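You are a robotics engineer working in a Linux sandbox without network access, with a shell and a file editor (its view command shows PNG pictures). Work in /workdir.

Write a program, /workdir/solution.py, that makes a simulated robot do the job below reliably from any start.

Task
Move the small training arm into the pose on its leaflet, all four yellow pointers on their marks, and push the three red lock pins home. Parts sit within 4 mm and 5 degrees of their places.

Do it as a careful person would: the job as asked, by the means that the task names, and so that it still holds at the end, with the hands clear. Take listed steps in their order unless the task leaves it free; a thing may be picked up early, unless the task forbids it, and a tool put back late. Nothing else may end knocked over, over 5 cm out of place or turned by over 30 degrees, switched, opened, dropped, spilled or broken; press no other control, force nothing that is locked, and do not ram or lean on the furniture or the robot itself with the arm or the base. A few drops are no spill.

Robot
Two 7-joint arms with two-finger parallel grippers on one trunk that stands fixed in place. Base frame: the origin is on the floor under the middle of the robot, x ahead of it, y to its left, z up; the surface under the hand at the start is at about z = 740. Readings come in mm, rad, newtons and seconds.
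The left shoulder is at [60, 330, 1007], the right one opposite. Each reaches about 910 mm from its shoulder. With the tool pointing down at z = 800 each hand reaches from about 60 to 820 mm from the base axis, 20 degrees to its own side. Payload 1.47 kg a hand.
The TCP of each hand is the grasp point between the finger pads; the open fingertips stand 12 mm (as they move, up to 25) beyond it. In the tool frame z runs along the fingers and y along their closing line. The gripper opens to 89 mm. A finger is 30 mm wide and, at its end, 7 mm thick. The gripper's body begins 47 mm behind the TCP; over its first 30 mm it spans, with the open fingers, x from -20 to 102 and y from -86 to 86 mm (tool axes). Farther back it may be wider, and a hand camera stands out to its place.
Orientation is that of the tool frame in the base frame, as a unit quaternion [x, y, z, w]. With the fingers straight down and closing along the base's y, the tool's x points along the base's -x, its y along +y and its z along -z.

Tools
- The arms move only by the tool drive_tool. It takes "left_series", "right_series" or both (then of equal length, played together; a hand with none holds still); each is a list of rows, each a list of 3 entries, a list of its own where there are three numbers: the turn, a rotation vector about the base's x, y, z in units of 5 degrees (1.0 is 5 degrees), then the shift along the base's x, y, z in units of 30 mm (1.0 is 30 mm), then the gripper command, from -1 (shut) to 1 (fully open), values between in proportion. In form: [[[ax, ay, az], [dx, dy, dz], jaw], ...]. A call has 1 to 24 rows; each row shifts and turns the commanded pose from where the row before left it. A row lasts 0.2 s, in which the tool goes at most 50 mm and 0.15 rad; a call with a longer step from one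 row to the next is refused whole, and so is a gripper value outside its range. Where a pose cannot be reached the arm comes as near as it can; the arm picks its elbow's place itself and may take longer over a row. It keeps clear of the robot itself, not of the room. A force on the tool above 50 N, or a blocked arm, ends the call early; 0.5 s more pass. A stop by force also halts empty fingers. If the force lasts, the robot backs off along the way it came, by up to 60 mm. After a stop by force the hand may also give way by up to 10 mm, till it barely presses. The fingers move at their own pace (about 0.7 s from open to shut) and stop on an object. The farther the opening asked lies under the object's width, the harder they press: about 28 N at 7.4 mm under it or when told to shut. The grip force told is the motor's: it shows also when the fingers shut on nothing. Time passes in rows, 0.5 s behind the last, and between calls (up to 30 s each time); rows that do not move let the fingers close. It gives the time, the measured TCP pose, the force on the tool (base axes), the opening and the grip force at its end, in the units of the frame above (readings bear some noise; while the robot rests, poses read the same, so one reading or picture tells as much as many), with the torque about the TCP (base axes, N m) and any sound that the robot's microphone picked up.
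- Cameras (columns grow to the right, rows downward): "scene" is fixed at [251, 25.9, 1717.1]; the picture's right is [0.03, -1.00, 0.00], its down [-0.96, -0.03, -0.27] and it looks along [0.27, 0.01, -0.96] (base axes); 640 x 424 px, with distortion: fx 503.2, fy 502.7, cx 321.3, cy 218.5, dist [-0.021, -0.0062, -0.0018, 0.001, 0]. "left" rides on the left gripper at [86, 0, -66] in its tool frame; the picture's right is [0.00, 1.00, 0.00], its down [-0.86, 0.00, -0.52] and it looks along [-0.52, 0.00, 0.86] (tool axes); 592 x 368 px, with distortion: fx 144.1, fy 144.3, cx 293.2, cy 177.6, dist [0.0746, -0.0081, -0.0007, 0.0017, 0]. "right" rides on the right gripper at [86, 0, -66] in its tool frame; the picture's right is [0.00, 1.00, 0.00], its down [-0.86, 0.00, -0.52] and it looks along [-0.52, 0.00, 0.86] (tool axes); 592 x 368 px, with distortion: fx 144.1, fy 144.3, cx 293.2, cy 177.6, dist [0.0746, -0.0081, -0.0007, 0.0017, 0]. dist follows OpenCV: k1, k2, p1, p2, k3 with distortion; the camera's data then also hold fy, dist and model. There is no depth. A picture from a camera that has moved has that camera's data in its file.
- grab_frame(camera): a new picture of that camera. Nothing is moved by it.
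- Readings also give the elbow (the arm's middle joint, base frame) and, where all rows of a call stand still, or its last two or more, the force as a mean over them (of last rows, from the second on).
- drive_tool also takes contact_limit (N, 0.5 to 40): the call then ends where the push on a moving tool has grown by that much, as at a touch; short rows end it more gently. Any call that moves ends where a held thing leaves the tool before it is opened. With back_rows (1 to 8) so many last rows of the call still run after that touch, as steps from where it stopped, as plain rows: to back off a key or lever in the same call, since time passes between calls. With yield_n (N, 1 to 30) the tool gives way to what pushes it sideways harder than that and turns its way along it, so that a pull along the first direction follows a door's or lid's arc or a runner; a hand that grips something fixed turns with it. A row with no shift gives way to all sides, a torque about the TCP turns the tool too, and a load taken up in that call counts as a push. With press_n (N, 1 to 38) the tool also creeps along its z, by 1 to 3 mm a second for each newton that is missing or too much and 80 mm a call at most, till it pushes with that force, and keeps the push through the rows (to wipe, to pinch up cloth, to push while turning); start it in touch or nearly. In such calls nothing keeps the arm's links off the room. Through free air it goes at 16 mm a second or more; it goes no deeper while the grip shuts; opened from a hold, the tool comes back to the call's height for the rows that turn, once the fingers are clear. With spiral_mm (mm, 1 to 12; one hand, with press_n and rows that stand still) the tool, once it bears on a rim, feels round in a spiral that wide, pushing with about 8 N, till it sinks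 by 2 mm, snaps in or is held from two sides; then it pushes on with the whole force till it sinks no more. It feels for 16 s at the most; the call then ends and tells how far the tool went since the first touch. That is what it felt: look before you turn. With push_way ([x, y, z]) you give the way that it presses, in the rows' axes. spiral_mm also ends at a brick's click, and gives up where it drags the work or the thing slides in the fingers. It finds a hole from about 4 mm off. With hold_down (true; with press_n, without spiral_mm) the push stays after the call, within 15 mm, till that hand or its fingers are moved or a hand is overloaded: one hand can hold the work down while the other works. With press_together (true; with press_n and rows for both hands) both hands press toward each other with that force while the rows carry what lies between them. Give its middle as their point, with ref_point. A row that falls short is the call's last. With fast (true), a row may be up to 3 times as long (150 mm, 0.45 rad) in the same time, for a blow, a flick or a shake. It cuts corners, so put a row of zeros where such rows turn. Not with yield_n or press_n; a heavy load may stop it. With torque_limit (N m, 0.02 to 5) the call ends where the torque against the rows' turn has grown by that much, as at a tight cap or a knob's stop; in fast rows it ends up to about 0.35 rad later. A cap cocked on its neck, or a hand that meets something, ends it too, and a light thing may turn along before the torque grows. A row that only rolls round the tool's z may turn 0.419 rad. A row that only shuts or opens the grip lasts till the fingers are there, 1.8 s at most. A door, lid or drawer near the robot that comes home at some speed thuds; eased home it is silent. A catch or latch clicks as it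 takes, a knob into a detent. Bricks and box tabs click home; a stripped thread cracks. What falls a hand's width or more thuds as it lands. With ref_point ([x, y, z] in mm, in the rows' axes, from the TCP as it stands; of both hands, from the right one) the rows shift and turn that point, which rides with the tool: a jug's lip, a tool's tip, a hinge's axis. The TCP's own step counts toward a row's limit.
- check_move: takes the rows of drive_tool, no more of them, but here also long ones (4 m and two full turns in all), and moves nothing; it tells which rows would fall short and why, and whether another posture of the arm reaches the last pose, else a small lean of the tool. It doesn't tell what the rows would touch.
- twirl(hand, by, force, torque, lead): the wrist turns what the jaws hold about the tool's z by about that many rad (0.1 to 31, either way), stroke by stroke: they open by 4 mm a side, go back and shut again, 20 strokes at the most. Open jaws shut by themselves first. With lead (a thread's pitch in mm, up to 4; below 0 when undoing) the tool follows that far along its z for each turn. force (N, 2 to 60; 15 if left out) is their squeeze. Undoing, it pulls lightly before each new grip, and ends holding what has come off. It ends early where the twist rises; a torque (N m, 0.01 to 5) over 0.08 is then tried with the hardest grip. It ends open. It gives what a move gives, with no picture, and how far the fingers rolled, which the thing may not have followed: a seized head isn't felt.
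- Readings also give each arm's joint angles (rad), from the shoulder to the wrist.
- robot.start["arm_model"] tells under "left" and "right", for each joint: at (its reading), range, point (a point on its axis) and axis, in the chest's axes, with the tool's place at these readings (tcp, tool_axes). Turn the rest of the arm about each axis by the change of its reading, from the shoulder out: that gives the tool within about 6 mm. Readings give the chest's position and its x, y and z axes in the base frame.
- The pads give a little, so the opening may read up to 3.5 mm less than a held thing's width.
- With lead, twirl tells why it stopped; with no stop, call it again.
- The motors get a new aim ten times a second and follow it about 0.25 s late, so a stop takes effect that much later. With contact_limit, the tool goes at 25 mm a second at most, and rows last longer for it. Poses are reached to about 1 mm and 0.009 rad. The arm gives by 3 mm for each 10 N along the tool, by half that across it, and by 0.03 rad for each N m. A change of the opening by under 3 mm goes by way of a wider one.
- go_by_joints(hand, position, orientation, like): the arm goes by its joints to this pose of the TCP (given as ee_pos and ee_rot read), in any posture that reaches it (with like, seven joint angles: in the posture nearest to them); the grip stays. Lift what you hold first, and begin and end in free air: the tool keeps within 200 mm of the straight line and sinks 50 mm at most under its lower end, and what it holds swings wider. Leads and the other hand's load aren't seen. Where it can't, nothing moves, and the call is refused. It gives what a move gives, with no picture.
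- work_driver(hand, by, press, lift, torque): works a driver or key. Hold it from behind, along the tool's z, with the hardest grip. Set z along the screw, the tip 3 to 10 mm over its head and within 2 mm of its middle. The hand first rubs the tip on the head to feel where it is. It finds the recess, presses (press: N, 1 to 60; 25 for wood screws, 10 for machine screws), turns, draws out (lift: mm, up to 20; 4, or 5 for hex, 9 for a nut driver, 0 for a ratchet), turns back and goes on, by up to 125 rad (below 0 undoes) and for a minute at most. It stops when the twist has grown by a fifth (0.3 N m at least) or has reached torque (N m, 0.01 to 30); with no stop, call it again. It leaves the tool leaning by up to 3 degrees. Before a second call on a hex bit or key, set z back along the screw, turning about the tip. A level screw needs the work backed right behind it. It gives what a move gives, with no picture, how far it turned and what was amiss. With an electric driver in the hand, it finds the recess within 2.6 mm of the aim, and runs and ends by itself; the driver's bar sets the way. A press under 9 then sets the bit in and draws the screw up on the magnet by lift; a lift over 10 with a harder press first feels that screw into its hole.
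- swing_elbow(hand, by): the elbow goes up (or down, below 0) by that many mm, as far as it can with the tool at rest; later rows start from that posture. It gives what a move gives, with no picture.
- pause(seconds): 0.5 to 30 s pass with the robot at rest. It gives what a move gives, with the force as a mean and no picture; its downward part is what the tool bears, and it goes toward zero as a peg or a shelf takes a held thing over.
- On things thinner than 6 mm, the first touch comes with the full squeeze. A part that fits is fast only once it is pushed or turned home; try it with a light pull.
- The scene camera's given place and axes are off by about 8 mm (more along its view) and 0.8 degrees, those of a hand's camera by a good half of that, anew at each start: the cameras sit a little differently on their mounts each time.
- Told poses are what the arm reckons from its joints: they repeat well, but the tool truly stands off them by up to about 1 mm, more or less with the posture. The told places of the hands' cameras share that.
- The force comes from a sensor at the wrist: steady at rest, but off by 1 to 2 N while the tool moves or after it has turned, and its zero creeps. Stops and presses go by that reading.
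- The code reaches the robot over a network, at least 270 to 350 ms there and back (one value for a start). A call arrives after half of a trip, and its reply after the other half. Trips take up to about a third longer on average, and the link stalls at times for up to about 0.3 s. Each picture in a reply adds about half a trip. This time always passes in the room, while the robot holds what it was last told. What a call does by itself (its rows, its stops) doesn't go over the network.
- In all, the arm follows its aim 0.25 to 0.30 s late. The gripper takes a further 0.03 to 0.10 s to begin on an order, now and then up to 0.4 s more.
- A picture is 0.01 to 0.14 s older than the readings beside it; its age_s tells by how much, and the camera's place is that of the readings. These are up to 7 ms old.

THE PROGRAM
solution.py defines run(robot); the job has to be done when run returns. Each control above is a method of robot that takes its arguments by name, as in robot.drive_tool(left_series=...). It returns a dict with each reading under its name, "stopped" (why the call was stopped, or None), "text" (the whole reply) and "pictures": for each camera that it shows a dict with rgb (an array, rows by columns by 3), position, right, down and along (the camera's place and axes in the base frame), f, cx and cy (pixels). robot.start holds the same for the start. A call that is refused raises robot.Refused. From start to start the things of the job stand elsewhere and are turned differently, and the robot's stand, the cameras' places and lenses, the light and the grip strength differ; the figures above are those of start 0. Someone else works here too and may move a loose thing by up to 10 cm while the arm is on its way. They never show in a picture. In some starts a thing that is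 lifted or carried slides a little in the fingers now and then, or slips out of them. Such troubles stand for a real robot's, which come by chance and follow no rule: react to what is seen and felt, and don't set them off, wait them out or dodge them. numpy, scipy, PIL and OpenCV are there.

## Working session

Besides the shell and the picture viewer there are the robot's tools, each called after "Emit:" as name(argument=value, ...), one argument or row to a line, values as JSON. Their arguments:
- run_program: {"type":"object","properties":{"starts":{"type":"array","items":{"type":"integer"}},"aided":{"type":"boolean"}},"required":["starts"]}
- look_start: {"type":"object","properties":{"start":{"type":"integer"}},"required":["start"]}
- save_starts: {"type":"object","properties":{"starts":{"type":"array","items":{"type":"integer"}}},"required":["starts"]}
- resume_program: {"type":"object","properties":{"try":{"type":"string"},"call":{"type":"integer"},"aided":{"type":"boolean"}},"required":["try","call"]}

Start 0 reads:
time_s: 0.0
left_ee_pos: [410.8, 213.5, 1028.4]
left_ee_rot: [0.0, 1.0, 0.0, 0.001]
left_ft_force: [0.0, 0.0, 0.0]
left_wrist_torque: [0.0, 0.0, 0.0]
left_gripper_width: 88.7
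left_finger_force: 0.0
left_joint angles: [0.66, -0.389, -0.288, 2.231, -0.112, 1.285, -2.717]
left_elbow: [17.8, 381.1, 1297.1]
right_ee_pos: [408.3, -217.5, 1038.6]
right_ee_rot: [0.0, 1.0, -0.001, 0.001]
right_ft_force: [0.0, 0.0, 0.0]
right_wrist_torque: [0.0, 0.0, 0.0]
right_gripper_width: 88.7
right_finger_force: 0.1
right_joint angles: [1.372, -0.623, -0.813, 2.19, -0.445, 1.424, -2.412]
right_elbow: [69.2, -476.0, 1266.0]
chest position: [-0.1, 0.2, 1007.0]
chest axes: [[1.0, 0.0004, 0.0], [-0.0004, 1.0, 0.0], [0.0, 0.0, 1.0]]
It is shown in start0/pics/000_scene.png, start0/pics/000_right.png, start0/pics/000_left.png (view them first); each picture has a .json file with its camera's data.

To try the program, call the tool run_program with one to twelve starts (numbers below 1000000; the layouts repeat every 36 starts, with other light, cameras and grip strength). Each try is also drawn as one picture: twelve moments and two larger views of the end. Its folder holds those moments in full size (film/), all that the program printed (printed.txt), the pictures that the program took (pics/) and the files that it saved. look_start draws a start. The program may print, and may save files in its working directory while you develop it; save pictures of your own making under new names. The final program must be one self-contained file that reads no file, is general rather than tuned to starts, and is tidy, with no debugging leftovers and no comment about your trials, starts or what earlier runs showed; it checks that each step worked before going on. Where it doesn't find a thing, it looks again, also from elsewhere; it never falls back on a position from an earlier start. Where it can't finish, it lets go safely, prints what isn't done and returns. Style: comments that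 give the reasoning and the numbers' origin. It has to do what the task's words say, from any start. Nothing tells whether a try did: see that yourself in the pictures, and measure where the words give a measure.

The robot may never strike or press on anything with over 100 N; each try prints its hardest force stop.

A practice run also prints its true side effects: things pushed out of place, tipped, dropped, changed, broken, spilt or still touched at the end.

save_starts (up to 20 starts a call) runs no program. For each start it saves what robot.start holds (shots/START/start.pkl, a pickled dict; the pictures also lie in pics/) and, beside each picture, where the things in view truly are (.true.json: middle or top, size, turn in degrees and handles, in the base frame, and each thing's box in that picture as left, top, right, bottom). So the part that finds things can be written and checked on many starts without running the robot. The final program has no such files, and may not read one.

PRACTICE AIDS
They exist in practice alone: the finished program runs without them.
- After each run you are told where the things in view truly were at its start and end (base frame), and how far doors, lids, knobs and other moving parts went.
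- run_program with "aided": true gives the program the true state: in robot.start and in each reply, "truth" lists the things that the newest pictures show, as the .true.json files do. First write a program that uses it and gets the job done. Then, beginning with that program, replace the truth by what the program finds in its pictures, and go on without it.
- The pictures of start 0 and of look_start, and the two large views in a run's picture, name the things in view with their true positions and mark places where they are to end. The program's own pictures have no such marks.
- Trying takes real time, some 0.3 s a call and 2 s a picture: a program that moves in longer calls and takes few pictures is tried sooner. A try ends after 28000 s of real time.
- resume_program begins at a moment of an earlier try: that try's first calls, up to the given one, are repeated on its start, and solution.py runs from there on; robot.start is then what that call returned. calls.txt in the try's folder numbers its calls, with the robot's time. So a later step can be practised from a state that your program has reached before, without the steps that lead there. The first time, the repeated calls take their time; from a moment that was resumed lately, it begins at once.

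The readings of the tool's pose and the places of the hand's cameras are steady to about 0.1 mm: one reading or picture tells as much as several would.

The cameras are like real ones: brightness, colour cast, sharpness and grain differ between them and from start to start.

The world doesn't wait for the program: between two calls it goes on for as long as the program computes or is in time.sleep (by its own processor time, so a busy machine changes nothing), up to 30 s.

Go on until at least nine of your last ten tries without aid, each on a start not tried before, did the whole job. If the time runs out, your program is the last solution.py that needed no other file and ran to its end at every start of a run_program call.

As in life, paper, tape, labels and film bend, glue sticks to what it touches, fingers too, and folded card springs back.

```bash
cd /workdir; ls -laR . | head -50; cat start0/pics/*.json; nproc; free -g; python3 -V; pip list 2>/dev/null
```

```text
.:
total 16
drwxr-xr-x  4 agent agent 4096 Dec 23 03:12 .
drwxr-xr-x 22 root  root  4096 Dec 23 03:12 ..
drwxr-xr-x  2 agent agent 4096 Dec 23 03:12 pics
drwxr-xr-x  3 agent agent 4096 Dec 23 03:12 start0

./pics:
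total 8
drwxr-xr-x 2 agent agent 4096 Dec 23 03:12 .
drwxr-xr-x 4 agent agent 4096 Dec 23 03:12 ..

./start0:
total 12
drwxr-xr-x 3 agent agent 4096 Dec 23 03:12 .
drwxr-xr-x 4 agent agent 4096 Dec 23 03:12 ..
drwxr-xr-x 2 agent agent 4096 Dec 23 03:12 pics

./start0/pics:
total 1024
drwxr-xr-x 2 agent agent   4096 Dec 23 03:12 .
drwxr-xr-x 3 agent agent   4096 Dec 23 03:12 ..
-rw-r--r-- 1 agent agent    270 Jan  1  1970 000_left.json
-rw-r--r-- 1 agent agent 337858 Jan  1  1970 000_left.png
-rw-r--r-- 1 agent agent    275 Jan  1  1970 000_right.json
-rw-r--r-- 1 agent agent 281304 Jan  1  1970 000_right.png
-rw-r--r-- 1 agent agent    272 Jan  1  1970 000_scene.json
-rw-r--r-- 1 agent agent 403613 Jan  1  1970 000_scene.png
{"position": [323.9, 215.0, 1094.1], "right": [0.0, 1.0, -0.0005], "down": [0.8556, 0.0003, 0.5177], "along": [0.5177, -0.0005, -0.8556], "f": 144.1, "cx": 293.2, "cy": 177.6, "fy": 144.3, "dist": [0.0746, -0.0081, -0.0007, 0.0017, 0], "model": "radial", "age_s": 0.111}{"position": [321.9, -217.7, 1104.8], "right": [-0.0014, 1.0, -0.0011], "down": [0.8558, 0.0017, 0.5172], "along": [0.5172, -0.0002, -0.8558], "f": 144.1, "cx": 293.2, "cy": 177.6, "fy": 144.3, "dist": [0.0746, -0.0081, -0.0007, 0.0017, 0], "model": "radial", "age_s": 0.118}{"position": [251.0, 25.9, 1717.1], "right": [0.0302, -0.9995, 0.0], "down": [-0.9627, -0.0291, -0.269], "along": [0.2689, 0.0081, -0.9631], "f": 503.2, "cx": 321.3, "cy": 218.5, "fy": 502.7, "dist": [-0.021, -0.0062, -0.0018, 0.001, 0], "model": "radial", "age_s": 0.101}2
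               total        used        free      shared  buff/cache   available
Mem:               3           0           3           0           0           3
Swap:              0           0           0
Python 3.13.15
```

View /workdir/start0/pics/000_scene.png

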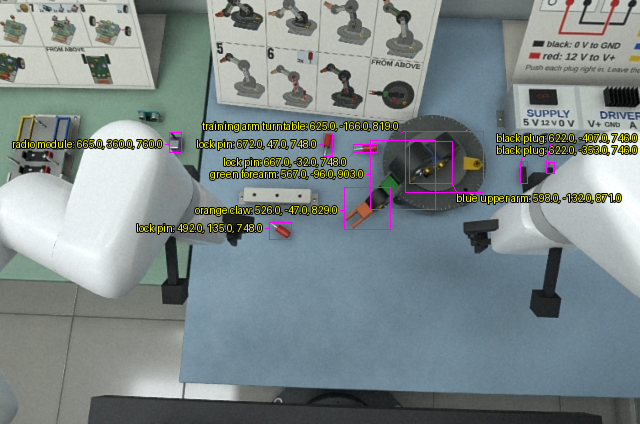

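View /workdir/start0/pics/000_right.png

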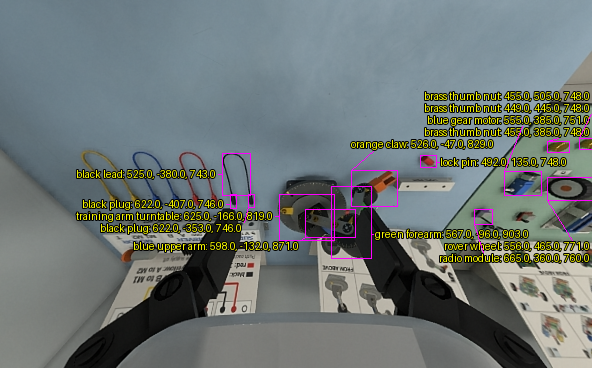

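View /workdir/start0/pics/000_left.png

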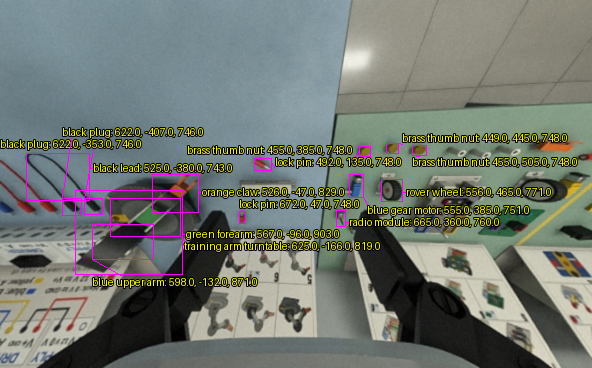

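Emit:
save_starts(
  starts=[0,1,2,3,4,5,6,7,8,9,10,11],
)

```text
shots/0: start.pkl, pics/000_scene.true.json, pics/000_right.true.json, pics/000_left.true.json
shots/1: start.pkl, pics/000_scene.true.json, pics/000_right.true.json, pics/000_left.true.json
shots/2: start.pkl, pics/000_scene.true.json, pics/000_right.true.json, pics/000_left.true.json
shots/3: start.pkl, pics/000_scene.true.json, pics/000_right.true.json, pics/000_left.true.json
shots/4: start.pkl, pics/000_scene.true.json, pics/000_right.true.json, pics/000_left.true.json
shots/5: start.pkl, pics/000_scene.true.json, pics/000_right.true.json, pics/000_left.true.json
shots/6: start.pkl, pics/000_scene.true.json, pics/000_right.true.json, pics/000_left.true.json
shots/7: start.pkl, pics/000_scene.true.json, pics/000_right.true.json, pics/000_left.true.json
shots/8: start.pkl, pics/000_scene.true.json, pics/000_right.true.json, pics/000_left.true.json
shots/9: start.pkl, pics/000_scene.true.json, pics/000_right.true.json, pics/000_left.true.json
shots/10: start.pkl, pics/000_scene.true.json, pics/000_right.true.json, pics/000_left.true.json
shots/11: start.pkl, pics/000_scene.true.json, pics/000_right.true.json, pics/000_left.true.json
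```

Emit:
look_start(
  start=1,
)

```text
time_s: 0.0
left_ee_pos: [514.9, 406.0, 1034.1]
left_ee_rot: [0.0, 1.0, 0.0, 0.0]
left_ft_force: [0.0, 0.0, 0.0]
left_wrist_torque: [0.0, 0.0, 0.0]
left_gripper_width: 89.0
left_finger_force: 0.1
left_joint angles: [-1.623, -0.307, 1.3, 1.906, 0.305, 1.33, 2.731]
left_elbow: [114.1, 258.2, 1291.0]
right_ee_pos: [385.0, -71.1, 1089.2]
right_ee_rot: [0.0, 1.0, 0.0, 0.0]
right_ft_force: [0.0, 0.0, 0.0]
right_wrist_torque: [0.0, 0.0, 0.0]
right_gripper_width: 89.0
right_finger_force: 0.0
right_joint angles: [0.693, -0.211, -0.017, 1.916, -0.003, 1.438, -2.466]
right_elbow: [53.0, -337.1, 1304.0]
chest position: [-0.0, 0.0, 1006.9]
chest axes: [[1.0, 0.0, 0.0], [0.0, 1.0, 0.0], [0.0, 0.0, 1.0]]
pictures: runs/002_start1/pics/000_scene.png, runs/002_start1/pics/000_right.png, runs/002_start1/pics/000_left.png
```

```bash
cd /workdir; cat shots/0/pics/000_scene.true.json; echo; ls shots/0/pics; python3 -c "
import pickle
d=pickle.load(open('shots/0/start.pkl','rb'))
for k,v in d.items():
    if k=='pictures':
        for c,p in v.items(): print(c,{a:(b.shape if a=='rgb' else b) for a,b in p.items()})
    else: print(k,repr(v))
"
python3 -c "
import cv2,scipy,numpy,PIL;print(cv2.__version__,scipy.__version__,numpy.__version__)
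import numpy as np
ims=[cv2.imread(f'shots/{i}/pics/000_scene.png') for i in range(12)]
cv2.imwrite('pics/m0.png',np.vstack([np.hstack(ims[i:i+3]) for i in range(0,12,3)]))
cv2.imwrite('pics/s0.png',cv2.resize(ims[0][0:280,180:540],None,fx=4,fy=4,interpolation=cv2.INTER_CUBIC))
"
```

```text
{"time_s": 0.0, "things": [{"name": "lock pin", "centre": [672.0, 47.0, 748.0], "size": [16.0, 16.0, 48.0], "yaw": 81.0, "tilt": 90, "foot_top_z": [740.0, 756.0], "box": [323, 133, 332, 156]}, {"name": "lock pin", "centre": [492.0, 135.0, 748.0], "size": [16.0, 16.0, 48.0], "yaw": -33.0, "tilt": 90, "foot_top_z": [740.0, 756.0], "box": [269, 222, 291, 239]}, {"name": "lock pin", "centre": [667.0, -32.0, 748.0], "size": [16.0, 16.0, 48.0], "yaw": 7.0, "tilt": 90, "foot_top_z": [740.0, 756.0], "box": [353, 144, 377, 152]}, {"name": "green forearm", "centre": [567.0, -96.0, 903.0], "moves": "turns", "axis": [0.77, 0.64, 0.0], "pivot": [571.0, -100.0, 910.0], "now": -96.0, "shut_open": [-105.0, 20.0], "box": [370, 140, 435, 209]}, {"name": "blue upper arm", "centre": [598.0, -132.0, 871.0], "moves": "turns", "axis": [0.77, 0.64, 0.0], "pivot": [625.0, -165.0, 832.0], "now": 43.0, "shut_open": [30.0, 120.0], "box": [409, 141, 452, 183]}, {"name": "orange claw", "centre": [526.0, -47.0, 829.0], "moves": "turns", "axis": [0.77, 0.64, 0.0], "pivot": [532.0, -54.0, 831.0], "now": 45.0, "shut_open": [-80.0, 80.0], "box": [344, 187, 390, 229]}, {"name": "training arm turntable", "centre": [625.0, -166.0, 819.0], "moves": "turns", "axis": [0.0, 0.0, 1.0], "pivot": [625.0, -165.0, 790.0], "now": 40.0, "shut_open": [-60.0, 60.0], "box": [405, 131, 483, 192]}, {"name": "brass thumb nut", "centre": [455.0, 385.0, 748.0], "size": [22.0, 22.0, 16.0], "yaw": 90.0, "tilt": 0, "foot_top_z": [740.0, 756.0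]}, {"name": "black lead", "centre": [525.0, -380.0, 743.0], "corners": [[476.0, -359.0, 742.0], [476.0, -401.0, 742.0], [595.0, -407.0, 746.0], [595.0, -353.0, 746.0]], "top_z": 746.0}, {"name": "blue gear motor", "centre": [555.0, 385.0, 751.0], "size": [19.0, 64.0, 22.0], "yaw": -90.0, "tilt": 0, "foot_top_z": [740.0, 762.0]}, {"name": "brass thumb nut", "centre": [449.0, 445.0, 748.0], "size": [22.0, 22.0, 16.0], "yaw": 90.0, "tilt": 0, "foot_top_z": [740.0, 756.0]}, {"name": "black plug", "centre": [622.0, -353.0, 746.0], "size": [12.0, 12.0, 54.0], "yaw": -90.0, "tilt": 90, "foot_top_z": [740.0, 752.0], "box": [520, 161, 527, 183]}, {"name": "rover wheel", "centre": [556.0, 465.0, 771.0], "size": [56.0, 56.0, 18.0], "yaw": -180.0, "tilt": 90, "foot_top_z": [742.0, 800.0]}, {"name": "radio module", "centre": [665.0, 360.0, 760.0], "size": [22.0, 34.0, 40.0], "yaw": -88.0, "tilt": 0, "foot_top_z": [740.0, 780.0], "box": [169, 132, 181, 152]}, {"name": "brass thumb nut", "centre": [455.0, 505.0, 748.0], "size": [22.0, 22.0, 16.0], "yaw": 90.0, "tilt": 0, "foot_top_z": [740.0, 756.0]}, {"name": "black plug", "centre": [622.0, -407.0, 746.0], "size": [12.0, 12.0, 54.0], "yaw": -90.0, "tilt": 90, "foot_top_z": [740.0, 752.0], "box": [546, 162, 554, 173]}]}
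000_left.json
000_left.png
000_left.true.json
000_right.json
000_right.png
000_right.true.json
000_scene.json
000_scene.png
000_scene.true.json
stopped None
text 'time_s: 0.0\nleft_ee_pos: [410.8, 213.5, 1028.4]\nleft_ee_rot: [0.0, 1.0, 0.0, 0.001]\nleft_ft_force: [0.0, 0.0, 0.0]\nleft_wrist_torque: [0.0, 0.0, 0.0]\nleft_gripper_width: 88.7\nleft_finger_force: 0.0\nleft_joint angles: [0.66, -0.389, -0.288, 2.231, -0.112, 1.285, -2.717]\nleft_elbow: [17.8, 381.1, 1297.1]\nright_ee_pos: [408.3, -217.5, 1038.6]\nright_ee_rot: [0.0, 1.0, -0.001, 0.001]\nright_ft_force: [0.0, 0.0, 0.0]\nright_wrist_torque: [0.0, 0.0, 0.0]\nright_gripper_width: 88.7\nright_finger_force: 0.1\nright_joint angles: [1.372, -0.623, -0.813, 2.19, -0.445, 1.424, -2.412]\nright_elbow: [69.2, -476.0, 1266.0]\nchest position: [-0.1, 0.2, 1007.0]\nchest axes: [[1.0, 0.0004, 0.0], [-0.0004, 1.0, 0.0], [0.0, 0.0, 1.0]]'
time_s 0.0
left_ee_pos [410.8, 213.5, 1028.4]
left_ee_rot [0.0, 1.0, 0.0, 0.001]
left_ft_force [0.0, 0.0, 0.0]
left_wrist_torque [0.0, 0.0, 0.0]
left_gripper_width 88.7
left_finger_force 0.0
left_joint angles [0.66, -0.389, -0.288, 2.231, -0.112, 1.285, -2.717]
left_elbow [17.8, 381.1, 1297.1]
right_ee_pos [408.3, -217.5, 1038.6]
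right_ee_rot [0.0, 1.0, -0.001, 0.001]
right_ft_force [0.0, 0.0, 0.0]
right_wrist_torque [0.0, 0.0, 0.0]
right_gripper_width 88.7
right_finger_force 0.1
right_joint angles [1.372, -0.623, -0.813, 2.19, -0.445, 1.424, -2.412]
right_elbow [69.2, -476.0, 1266.0]
chest position [-0.1, 0.2, 1007.0]
chest axes [[1.0, 0.0004, 0.0], [-0.0004, 1.0, 0.0], [0.0, 0.0, 1.0]]
scene {'position': array([ 251. ,   25.9, 1717.1]), 'right': array([ 0.0302, -0.9995,  0.    ]), 'down': array([-0.9627, -0.0291, -0.269 ]), 'along': array([ 0.2689,  0.0081, -0.9631]), 'f': 503.2, 'cx': 321.3, 'cy': 218.5, 'fy': 502.7, 'dist': array([-0.021 , -0.0062, -0.0018,  0.001 ,  0.    ]), 'model': 'radial', 'age_s': 0.101, 'rgb': (424, 640, 3)}
right {'position': array([ 321.9, -217.7, 1104.8]), 'right': array([-0.0014,  1.    , -0.0011]), 'down': array([0.8558, 0.0017, 0.5172]), 'along': array([ 5.172e-01, -2.000e-04, -8.558e-01]), 'f': 144.1, 'cx': 293.2, 'cy': 177.6, 'fy': 144.3, 'dist': array([ 0.0746, -0.0081, -0.0007,  0.0017,  0.    ]), 'model': 'radial', 'age_s': 0.118, 'rgb': (368, 592, 3)}
left {'position': array([ 323.9,  215. , 1094.1]), 'right': array([ 0.e+00,  1.e+00, -5.e-04]), 'down': array([8.556e-01, 3.000e-04, 5.177e-01]), 'along': array([ 5.177e-01, -5.000e-04, -8.556e-01]), 'f': 144.1, 'cx': 293.2, 'cy': 177.6, 'fy': 144.3, 'dist': array([ 0.0746, -0.0081, -0.0007,  0.0017,  0.    ]), 'model': 'radial', 'age_s': 0.111, 'rgb': (368, 592, 3)}
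arm_model {'left': {'at': [0.66008, -0.38851, -0.28728, 2.23088, -0.11205, 1.28456, -2.718], 'range': [[-3.05433, 3.05433], [-2.02458, 2.05949], [-3.05433, 3.05433], [-0.05236, 3.15905], [-3.05433, 3.05433], [-1.65806, 3.10669], [-3.05433, 3.05433]], 'point': [[60.0, 330.0, 0.0], [60.0, 330.0, 0.0], [-27.7, 398.0, 271.2], [18.3, 381.2, 290.2], [341.1, 244.8, 268.1], [341.1, 244.8, 268.1], [410.5, 213.4, 171.2]], 'axis': [[0.0, 0.0, -1.0], [0.6132, 0.79, 0.0], [0.2992, -0.2322, -0.9255], [0.3808, 0.9184, -0.1073], [-0.8746, 0.3954, 0.2806], [0.412, 0.9112, 0.0001], [-0.0017, 0.0007, 1.0]], 'slides': [False, False, False, False, False, False, False], 'tcp': [410.7, 213.3, 21.4], 'tool_axes': [[-1.0, 0.001, -0.0017], [0.001, 1.0, -0.0007], [0.0017, -0.0007, -1.0]]}, 'right': {'at': [1.37113, -0.62291, -0.8135, 2.19109, -0.44454, 1.42419, -2.41117], 'range': [[-3.05433, 3.05433], [-2.02458, 2.05949], [-3.05433, 3.05433], [-0.05236, 3.15905], [-3.05433, 3.05433], [-1.65806, 3.10669], [-3.05433, 3.05433]], 'point': [[60.0, -330.0, 0.0], [60.0, -330.0, 0.0], [26.1, -497.5, 238.0], [69.3, -476.4, 259.0], [351.5, -268.2, 278.3], [351.5, -268.2, 278.3], [408.2, -217.6, 181.3]], 'axis': [[0.0, 0.0, 1.0], [-0.9801, 0.1983, 0.0], [-0.1157, -0.5718, 0.8122], [-0.5563, 0.7148, 0.4239], [0.7369, 0.6601, -0.146], [-0.6674, 0.7447, -0.0016], [0.0011, -0.0012, -1.0]], 'slides': [False, False, False, False, False, False, False], 'tcp': [408.3, -217.8, 31.5], 'tool_axes': [[-1.0, -0.0003, -0.0011], [-0.0003, 1.0, -0.0012], [0.0011, -0.0012, -1.0]]}}
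4.12.0 1.16.1 2.3.5
```

View /workdir/pics/m0.png

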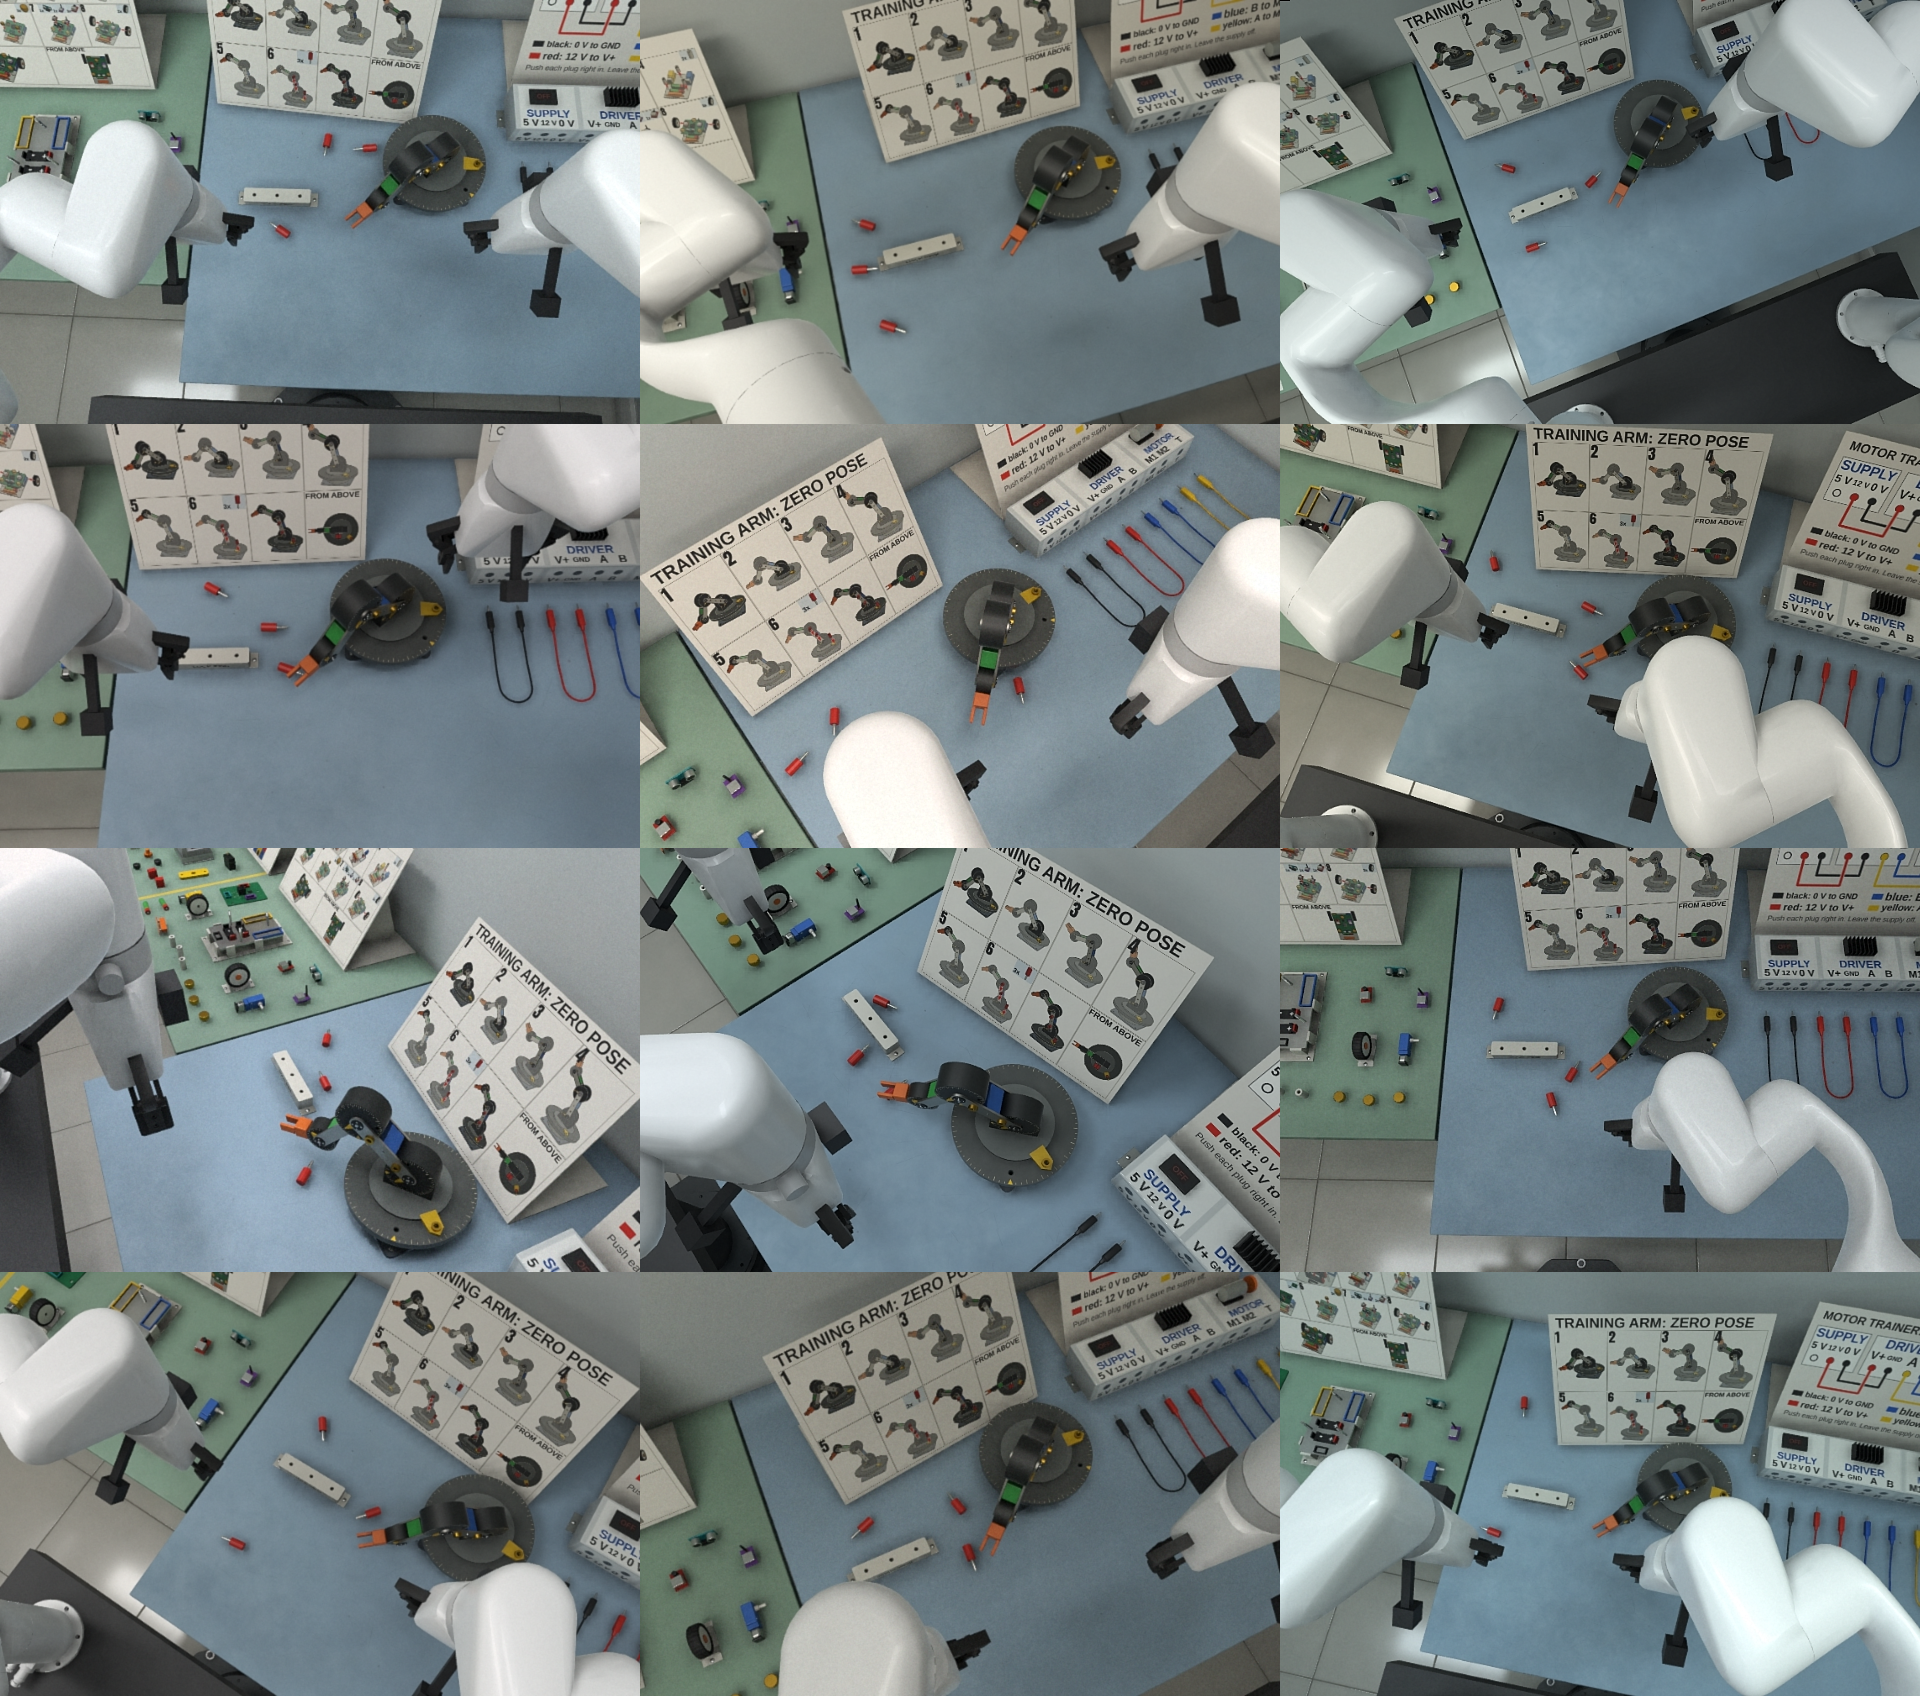

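View /workdir/pics/s0.png

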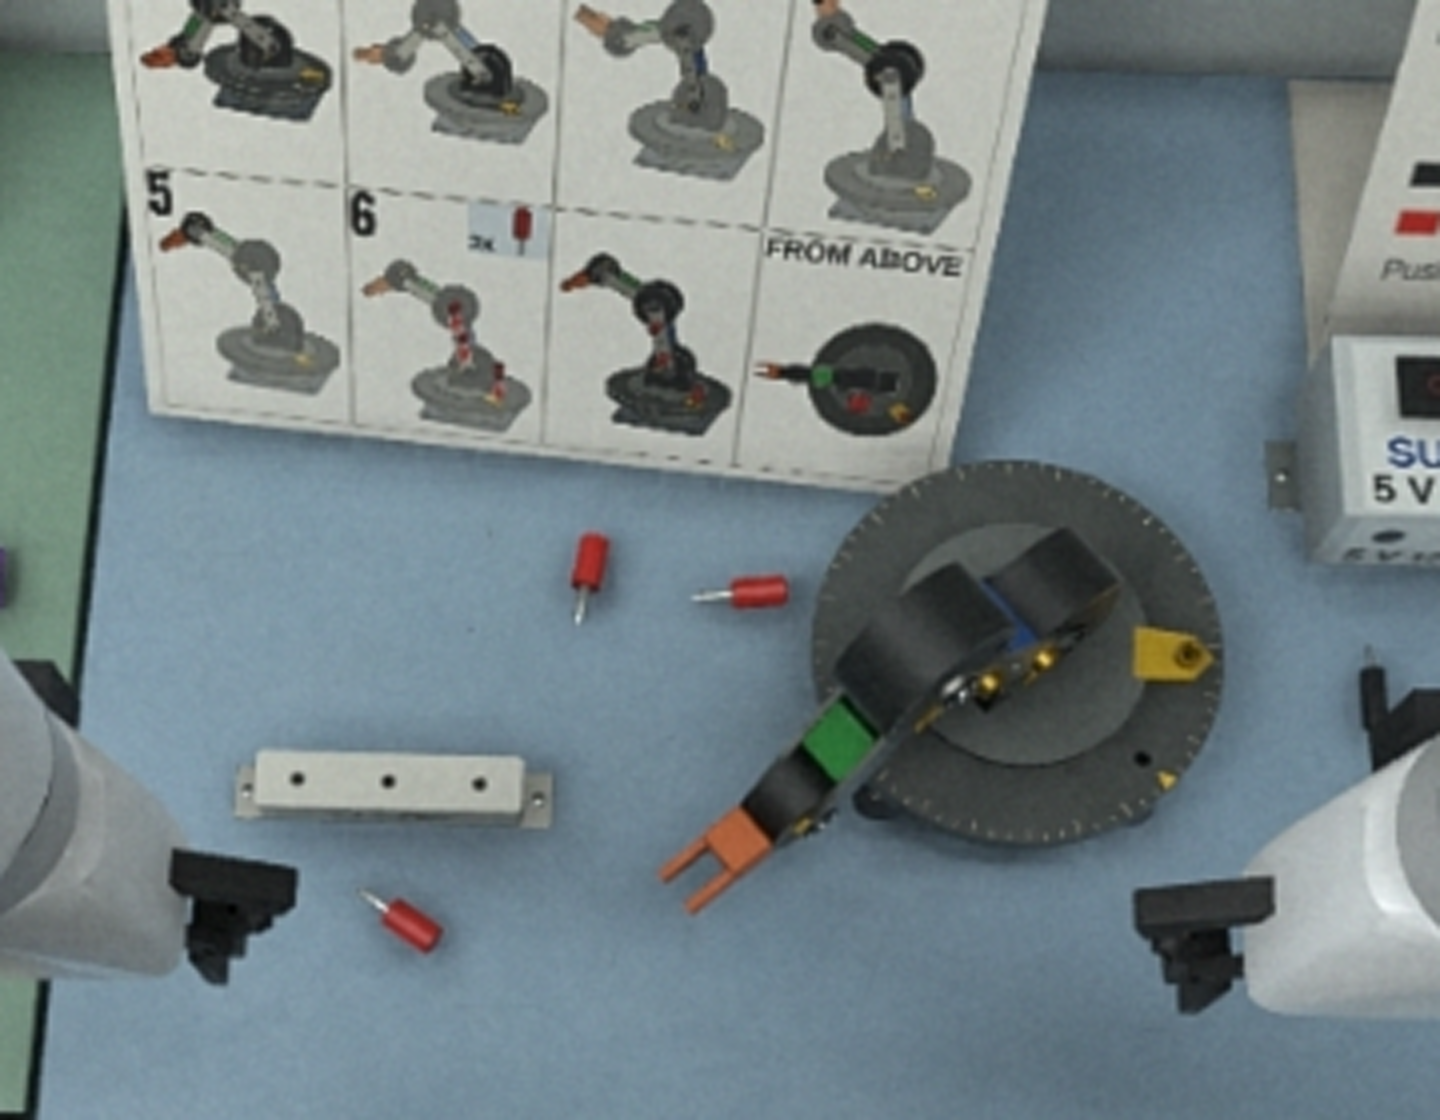

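Emit:
save_starts(
  starts=[12,13,14,15,16,17,18,19,20,21,22,23],
)

```text
shots/12: start.pkl, pics/000_scene.true.json, pics/000_right.true.json, pics/000_left.true.json
shots/13: start.pkl, pics/000_scene.true.json, pics/000_right.true.json, pics/000_left.true.json
shots/14: start.pkl, pics/000_scene.true.json, pics/000_right.true.json, pics/000_left.true.json
shots/15: start.pkl, pics/000_scene.true.json, pics/000_right.true.json, pics/000_left.true.json
shots/16: start.pkl, pics/000_scene.true.json, pics/000_right.true.json, pics/000_left.true.json
shots/17: start.pkl, pics/000_scene.true.json, pics/000_right.true.json, pics/000_left.true.json
shots/18: start.pkl, pics/000_scene.true.json, pics/000_right.true.json, pics/000_left.true.json
shots/19: start.pkl, pics/000_scene.true.json, pics/000_right.true.json, pics/000_left.true.json
shots/20: start.pkl, pics/000_scene.true.json, pics/000_right.true.json, pics/000_left.true.json
shots/21: start.pkl, pics/000_scene.true.json, pics/000_right.true.json, pics/000_left.true.json
shots/22: start.pkl, pics/000_scene.true.json, pics/000_right.true.json, pics/000_left.true.json
shots/23: start.pkl, pics/000_scene.true.json, pics/000_right.true.json, pics/000_left.true.json
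```

```bash
cd /workdir; cat > tab.py <<'E'
import json,pickle,sys,glob,os
for s in sorted(int(x) for x in os.listdir('shots')):
    d=pickle.load(open(f'shots/{s}/start.pkl','rb'))
    t=json.load(open(f'shots/{s}/pics/000_scene.true.json'))['things']
    n={x['name']:x for x in t}
    out=[s]
    for k in ['training arm turntable','blue upper arm','green forearm','orange claw']:
        if k in n:
            out.append(n[k]['now'])
        else: out.append(None)
    tt=n.get('training arm turntable'); ua=n.get('blue upper arm')
    import math
    a=math.degrees(math.atan2(ua['axis'][1],ua['axis'][0]))
    print(out, tt['pivot'], 'zero yaw %.1f'%(a-tt['now']), [(x['centre'],x['yaw'],x['tilt']) for x in t if x['name']=='lock pin'])
    print('      ',d['left_ee_pos'],d['right_ee_pos'],d['left_joint angles'],d['right_joint angles'],d['pictures']['scene']['position'],d['pictures']['scene']['f'],d['pictures']['left']['f'],d['chest position'])
E
python3 tab.py
```

```text
[0, 40.0, 43.0, -96.0, 45.0] [625.0, -165.0, 790.0] zero yaw -0.3 [([672.0, 47.0, 748.0], 81.0, 90), ([492.0, 135.0, 748.0], -33.0, 90), ([667.0, -32.0, 748.0], 7.0, 90)]
       [410.8, 213.5, 1028.4] [408.3, -217.5, 1038.6] [0.66, -0.389, -0.288, 2.231, -0.112, 1.285, -2.717] [1.372, -0.623, -0.813, 2.19, -0.445, 1.424, -2.412] [ 251.    25.9 1717.1] 503.2 144.1 [-0.1, 0.2, 1007.0]
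[1, 40.0, 43.0, -96.0, 45.0] [675.0, -115.0, 790.0] zero yaw -0.3 [([691.0, 281.0, 748.0], -35.0, 90), ([480.0, 268.0, 748.0], 146.0, 90), ([600.0, 295.0, 748.0], 168.0, 90)]
       [514.9, 406.0, 1034.1] [385.0, -71.1, 1089.2] [-1.623, -0.307, 1.3, 1.906, 0.305, 1.33, 2.731] [0.693, -0.211, -0.017, 1.916, -0.003, 1.438, -2.466] [ 210.   207.2 1719.8] 560.3 144.1 [-0.0, 0.0, 1006.9]
[2, 40.0, 43.0, -96.0, 45.0] [625.0, -65.0, 790.0] zero yaw -0.3 [([473.0, 286.0, 748.0], 178.0, 90), ([569.0, 111.0, 748.0], -155.0, 90), ([668.0, 292.0, 748.0], -38.0, 90)]
       [494.3, 411.7, 1082.3] [496.7, -85.5, 1095.8] [-1.388, -0.281, 1.044, 1.84, 0.244, 1.45, 2.751] [0.148, 0.089, 0.384, 1.573, -0.033, 1.485, -2.608] [ 356.1  180.4 1755.4] 447.0 144.1 [-0.0, -0.1, 1007.1]
[3, 40.0, 43.0, -96.0, 45.0] [625.0, -215.0, 790.0] zero yaw -0.3 [([614.0, -18.0, 748.0], 177.0, 90), ([689.0, 87.0, 748.0], 148.0, 90), ([532.0, -48.0, 748.0], 158.0, 90)]
       [441.6, 139.4, 1016.2] [578.2, -309.7, 1022.8] [0.702, -0.176, -0.222, 2.084, -0.04, 1.23, -2.644] [2.016, -0.731, -1.527, 1.669, -0.731, 1.527, -2.597] [ 189.8  -74.5 1664.4] 570.9 144.1 [0.0, 0.2, 1007.1]
[4, 40.0, 43.0, -96.0, 45.0] [675.0, -165.0, 790.0] zero yaw -0.3 [([553.0, -113.0, 748.0], 62.0, 90), ([706.0, 173.0, 748.0], 55.0, 90), ([684.0, 258.0, 748.0], -168.0, 90)]
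       [425.7, 181.0, 1071.8] [374.5, -113.9, 1080.4] [0.679, -0.295, -0.248, 2.033, -0.073, 1.396, -2.688] [0.834, -0.335, -0.192, 2.046, -0.063, 1.424, -2.48] [ 326.6  207.3 1689.9] 570.9 144.1 [0.0, 0.1, 1007.0]
[5, 40.0, 43.0, -96.0, 45.0] [625.0, -165.0, 790.0] zero yaw -0.3 [([663.0, 250.0, 748.0], -58.0, 90), ([614.0, 18.0, 748.0], 166.0, 90), ([487.0, 13.0, 748.0], -31.0, 90)]
       [433.7, 160.9, 1037.6] [365.7, -140.1, 1093.8] [0.695, -0.241, -0.241, 2.082, -0.059, 1.293, -2.665] [1.025, -0.431, -0.363, 2.063, -0.15, 1.485, -2.436] [ 276.7  -96.6 1716.5] 510.7 144.1 [-0.0, 0.1, 1007.0]
[6, 40.0, 43.0, -96.0, 45.0] [675.0, -215.0, 790.0] zero yaw -0.3 [([551.0, -105.0, 748.0], -49.0, 90), ([715.0, 176.0, 748.0], -33.0, 90), ([660.0, 71.0, 748.0], -4.0, 90)]
       [449.9, 668.3, 1044.9] [351.9, -172.3, 1104.5] [-0.466, 0.131, -0.267, 1.665, 0.035, 1.351, 2.403] [1.049, -0.539, -0.394, 2.098, -0.201, 1.55, -2.431] [ 346.4 -597.1 1526.8] 570.9 144.1 [0.1, -0.1, 1006.9]
[7, 40.0, 43.0, -96.0, 45.0] [675.0, -365.0, 790.0] zero yaw -0.3 [([554.0, -96.0, 748.0], -78.0, 90), ([647.0, -43.0, 748.0], -155.0, 90), ([567.0, -188.0, 748.0], -87.0, 90)]
       [516.4, 16.4, 1039.0] [396.8, -339.9, 1072.8] [0.244, 0.283, 0.429, 1.503, -0.119, 1.381, -2.461] [-0.962, -0.663, 0.66, 2.173, 0.387, 1.525, 2.71] [ 449.5 -528.4 1656.1] 570.9 144.1 [0.2, -0.2, 1006.9]
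[8, 40.0, 43.0, -96.0, 45.0] [725.0, -215.0, 790.0] zero yaw -0.3 [([746.0, 154.0, 748.0], 75.0, 90), ([545.0, 31.0, 748.0], 109.0, 90), ([615.0, -9.0, 748.0], -119.0, 90)]
       [355.9, 599.4, 1065.1] [435.2, -156.4, 1050.4] [-0.908, -0.271, 0.147, 2.037, 0.04, 1.374, 2.367] [1.501, -0.396, -0.895, 2.028, -0.312, 1.379, -2.435] [ 299.9  -70.5 1842.8] 570.9 144.1 [0.1, -0.0, 1007.1]
[9, 40.0, 43.0, -96.0, 45.0] [625.0, -215.0, 790.0] zero yaw -0.3 [([652.0, 127.0, 748.0], 125.0, 90), ([376.0, 148.0, 748.0], 8.0, 90), ([554.0, -35.0, 748.0], 52.0, 90)]
       [416.2, 202.3, 1066.9] [409.6, -215.8, 1074.6] [0.663, -0.353, -0.26, 2.094, -0.098, 1.393, -2.712] [1.37, -0.595, -0.778, 2.086, -0.407, 1.511, -2.431] [ 300.6 -107.8 1764.2] 570.9 144.1 [0.1, -0.1, 1007.0]
[10, 40.0, 43.0, -96.0, 45.0] [675.0, -265.0, 790.0] zero yaw -0.3 [([683.0, 67.0, 748.0], 22.0, 90), ([557.0, -84.0, 748.0], 85.0, 90), ([661.0, -102.0, 748.0], -77.0, 90)]
       [384.1, 75.6, 1105.1] [383.7, -259.6, 1105.1] [0.813, -0.218, -0.127, 1.874, -0.028, 1.484, -2.45] [1.307, -0.738, -0.698, 2.077, -0.452, 1.662, -2.435] [ 323.2   44.7 1665.9] 551.4 144.1 [-0.1, -0.1, 1007.1]
[11, 40.0, 43.0, -96.0, 45.0] [625.0, -65.0, 790.0] zero yaw -0.3 [([533.0, 67.0, 748.0], -116.0, 90), ([759.0, 321.0, 748.0], 101.0, 90), ([462.0, 325.0, 748.0], -9.0, 90)]
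       [372.4, 275.0, 1105.0] [390.7, -29.3, 1099.9] [1.239, -0.773, -0.661, 2.108, -0.447, 1.679, -2.461] [0.661, -0.103, 0.072, 1.775, 0.007, 1.468, -2.41] [ 299.5   59.  1744. ] 472.7 144.1 [-0.1, 0.0, 1006.8]
[12, 40.0, 43.0, -96.0, 45.0] [675.0, -215.0, 790.0] zero yaw -0.3 [([496.0, 51.0, 748.0], 131.0, 90), ([477.0, -70.0, 748.0], 40.0, 90), ([556.0, -36.0, 748.0], 10.0, 90)]
       [379.8, 94.0, 1063.3] [575.3, -285.9, 1002.5] [0.668, -0.276, -0.028, 2.049, -0.009, 1.37, -2.498] [2.042, -0.716, -1.559, 1.726, -0.721, 1.461, -2.557] [ 390.5  145.9 1675.6] 570.9 144.1 [0.1, 0.1, 1007.2]
[13, 40.0, 43.0, -96.0, 45.0] [625.0, -215.0, 790.0] zero yaw -0.3 [([629.0, -16.0, 748.0], -178.0, 90), ([445.0, -120.0, 748.0], 111.0, 90), ([458.0, -70.0, 748.0], 108.0, 90)]
       [479.4, 102.3, 1070.9] [377.7, -267.7, 1105.5] [0.407, -0.007, 0.091, 1.751, 0.0, 1.398, -2.642] [1.29, -0.768, -0.684, 2.093, -0.459, 1.677, -2.435] [ 282.  -112.5 1711.7] 478.0 144.1 [-0.1, -0.0, 1006.9]
[14, 40.0, 43.0, -96.0, 45.0] [675.0, -165.0, 790.0] zero yaw -0.3 [([538.0, -109.0, 748.0], -124.0, 90), ([522.0, 162.0, 748.0], 84.0, 90), ([717.0, 179.0, 748.0], -75.0, 90)]
       [422.9, 187.9, 1021.5] [414.2, -206.3, 1080.9] [0.675, -0.309, -0.265, 2.187, -0.084, 1.255, -2.693] [1.393, -0.56, -0.789, 2.046, -0.387, 1.515, -2.433] [ 359.9 -145.5 1698.8] 514.9 144.1 [0.0, -0.1, 1006.9]
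[15, 40.0, 43.0, -96.0, 45.0] [625.0, -115.0, 790.0] zero yaw -0.3 [([640.0, 211.0, 748.0], 165.0, 90), ([476.0, 173.0, 748.0], 74.0, 90), ([480.0, 244.0, 748.0], 154.0, 90)]
       [283.1, 662.7, 1008.8] [384.0, -78.2, 1075.2] [-0.634, -0.271, -0.312, 2.185, -0.087, 1.215, 2.238] [0.759, -0.232, -0.087, 1.974, -0.021, 1.4, -2.461] [ 264.3   83.6 1858.8] 570.9 144.1 [-0.2, -0.0, 1007.0]
[16, 40.0, 43.0, -96.0, 45.0] [675.0, -165.0, 790.0] zero yaw -0.3 [([488.0, -5.0, 748.0], 165.0, 90), ([555.0, -63.0, 748.0], 86.0, 90), ([681.0, 184.0, 748.0], 102.0, 90)]
       [438.7, 147.1, 1061.8] [368.8, -131.3, 1077.9] [0.707, -0.204, -0.23, 1.981, -0.047, 1.361, -2.649] [1.063, -0.415, -0.391, 2.094, -0.155, 1.435, -2.419] [ 320.9  -30.2 1740.1] 466.0 144.1 [0.1, 0.1, 1007.0]
[17, 40.0, 43.0, -96.0, 45.0] [675.0, -115.0, 790.0] zero yaw -0.3 [([656.0, 59.0, 748.0], -56.0, 90), ([557.0, 309.0, 748.0], -122.0, 90), ([732.0, 113.0, 748.0], -156.0, 90)]
       [401.0, 285.3, 1071.4] [379.9, -97.1, 1071.5] [1.395, -0.838, -0.824, 2.135, -0.578, 1.641, -2.416] [0.838, -0.288, -0.178, 2.033, -0.051, 1.393, -2.466] [ 395.4  184.3 1722.8] 570.9 144.1 [-0.0, 0.1, 1006.9]
[18, 40.0, 43.0, -96.0, 45.0] [625.0, -115.0, 790.0] zero yaw -0.3 [([480.0, 184.0, 748.0], 62.0, 90), ([550.0, 75.0, 748.0], -77.0, 90), ([684.0, 120.0, 748.0], -42.0, 90)]
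       [394.2, 241.8, 1057.1] [373.2, -119.3, 1096.5] [1.426, -0.775, -0.806, 2.183, -0.532, 1.555, -2.349] [0.944, -0.354, -0.284, 2.009, -0.098, 1.475, -2.456] [ 393.9 -473.2 1544.2] 570.9 144.1 [-0.1, 0.0, 1007.0]
[19, 40.0, 43.0, -96.0, 45.0] [625.0, -65.0, 790.0] zero yaw -0.3 [([616.0, 103.0, 748.0], 87.0, 90), ([500.0, 165.0, 748.0], 169.0, 90), ([685.0, 172.0, 748.0], -11.0, 90)]
       [407.6, 219.6, 1059.1] [446.2, -122.8, 1045.0] [1.356, -0.616, -0.784, 2.138, -0.422, 1.475, -2.424] [0.834, -0.147, -0.316, 1.969, -0.047, 1.312, -2.609] [ 252.4   86.6 1656.4] 470.6 144.1 [0.1, -0.1, 1007.0]
[20, 40.0, 43.0, -96.0, 45.0] [675.0, -365.0, 790.0] zero yaw -0.3 [([683.0, -44.0, 748.0], -34.0, 90), ([663.0, -235.0, 748.0], 3.0, 90), ([531.0, -153.0, 748.0], 54.0, 90)]
       [459.3, 56.9, 1036.0] [471.2, -345.4, 1042.0] [0.482, 0.016, 0.12, 1.824, -0.002, 1.302, -2.539] [-1.204, -0.456, 0.963, 2.049, 0.375, 1.381, 2.775] [ 326.8 -162.  1720. ] 528.8 144.1 [0.0, 0.1, 1006.9]
[21, 40.0, 43.0, -96.0, 45.0] [625.0, -115.0, 790.0] zero yaw -0.3 [([619.0, 277.0, 748.0], -110.0, 90), ([400.0, 51.0, 748.0], 59.0, 90), ([629.0, 70.0, 748.0], 41.0, 90)]
       [419.2, 195.6, 1051.8] [438.4, -148.2, 1046.2] [0.672, -0.337, -0.265, 2.124, -0.089, 1.344, -2.702] [1.454, -0.335, -0.867, 2.021, -0.26, 1.351, -2.47] [ 246.4   35.5 1747. ] 476.4 144.1 [0.1, 0.0, 1007.0]
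[22, 40.0, 43.0, -96.0, 45.0] [625.0, -115.0, 790.0] zero yaw -0.3 [([427.0, 11.0, 748.0], 164.0, 90), ([430.0, 260.0, 748.0], -115.0, 90), ([496.0, 246.0, 748.0], 140.0, 90)]
       [290.2, 657.5, 1014.1] [386.8, -58.9, 1099.7] [-0.614, -0.272, -0.309, 2.173, -0.086, 1.23, 2.258] [0.634, -0.178, 0.052, 1.852, 0.009, 1.468, -2.459] [ 140.  -383.  1624.4] 570.9 144.1 [-0.1, -0.1, 1006.9]
[23, 40.0, 43.0, -96.0, 45.0] [725.0, -215.0, 790.0] zero yaw -0.3 [([622.0, -33.0, 748.0], 88.0, 90), ([605.0, 192.0, 748.0], -118.0, 90), ([573.0, 19.0, 748.0], 167.0, 90)]
       [441.9, 136.8, 1041.8] [412.9, -206.9, 1047.7] [0.81, -0.182, -0.312, 2.011, -0.058, 1.306, -2.625] [1.395, -0.586, -0.819, 2.147, -0.419, 1.433, -2.414] [ 354.9 -516.7 1572.9] 570.9 144.1 [-0.0, -0.1, 1006.9]
```

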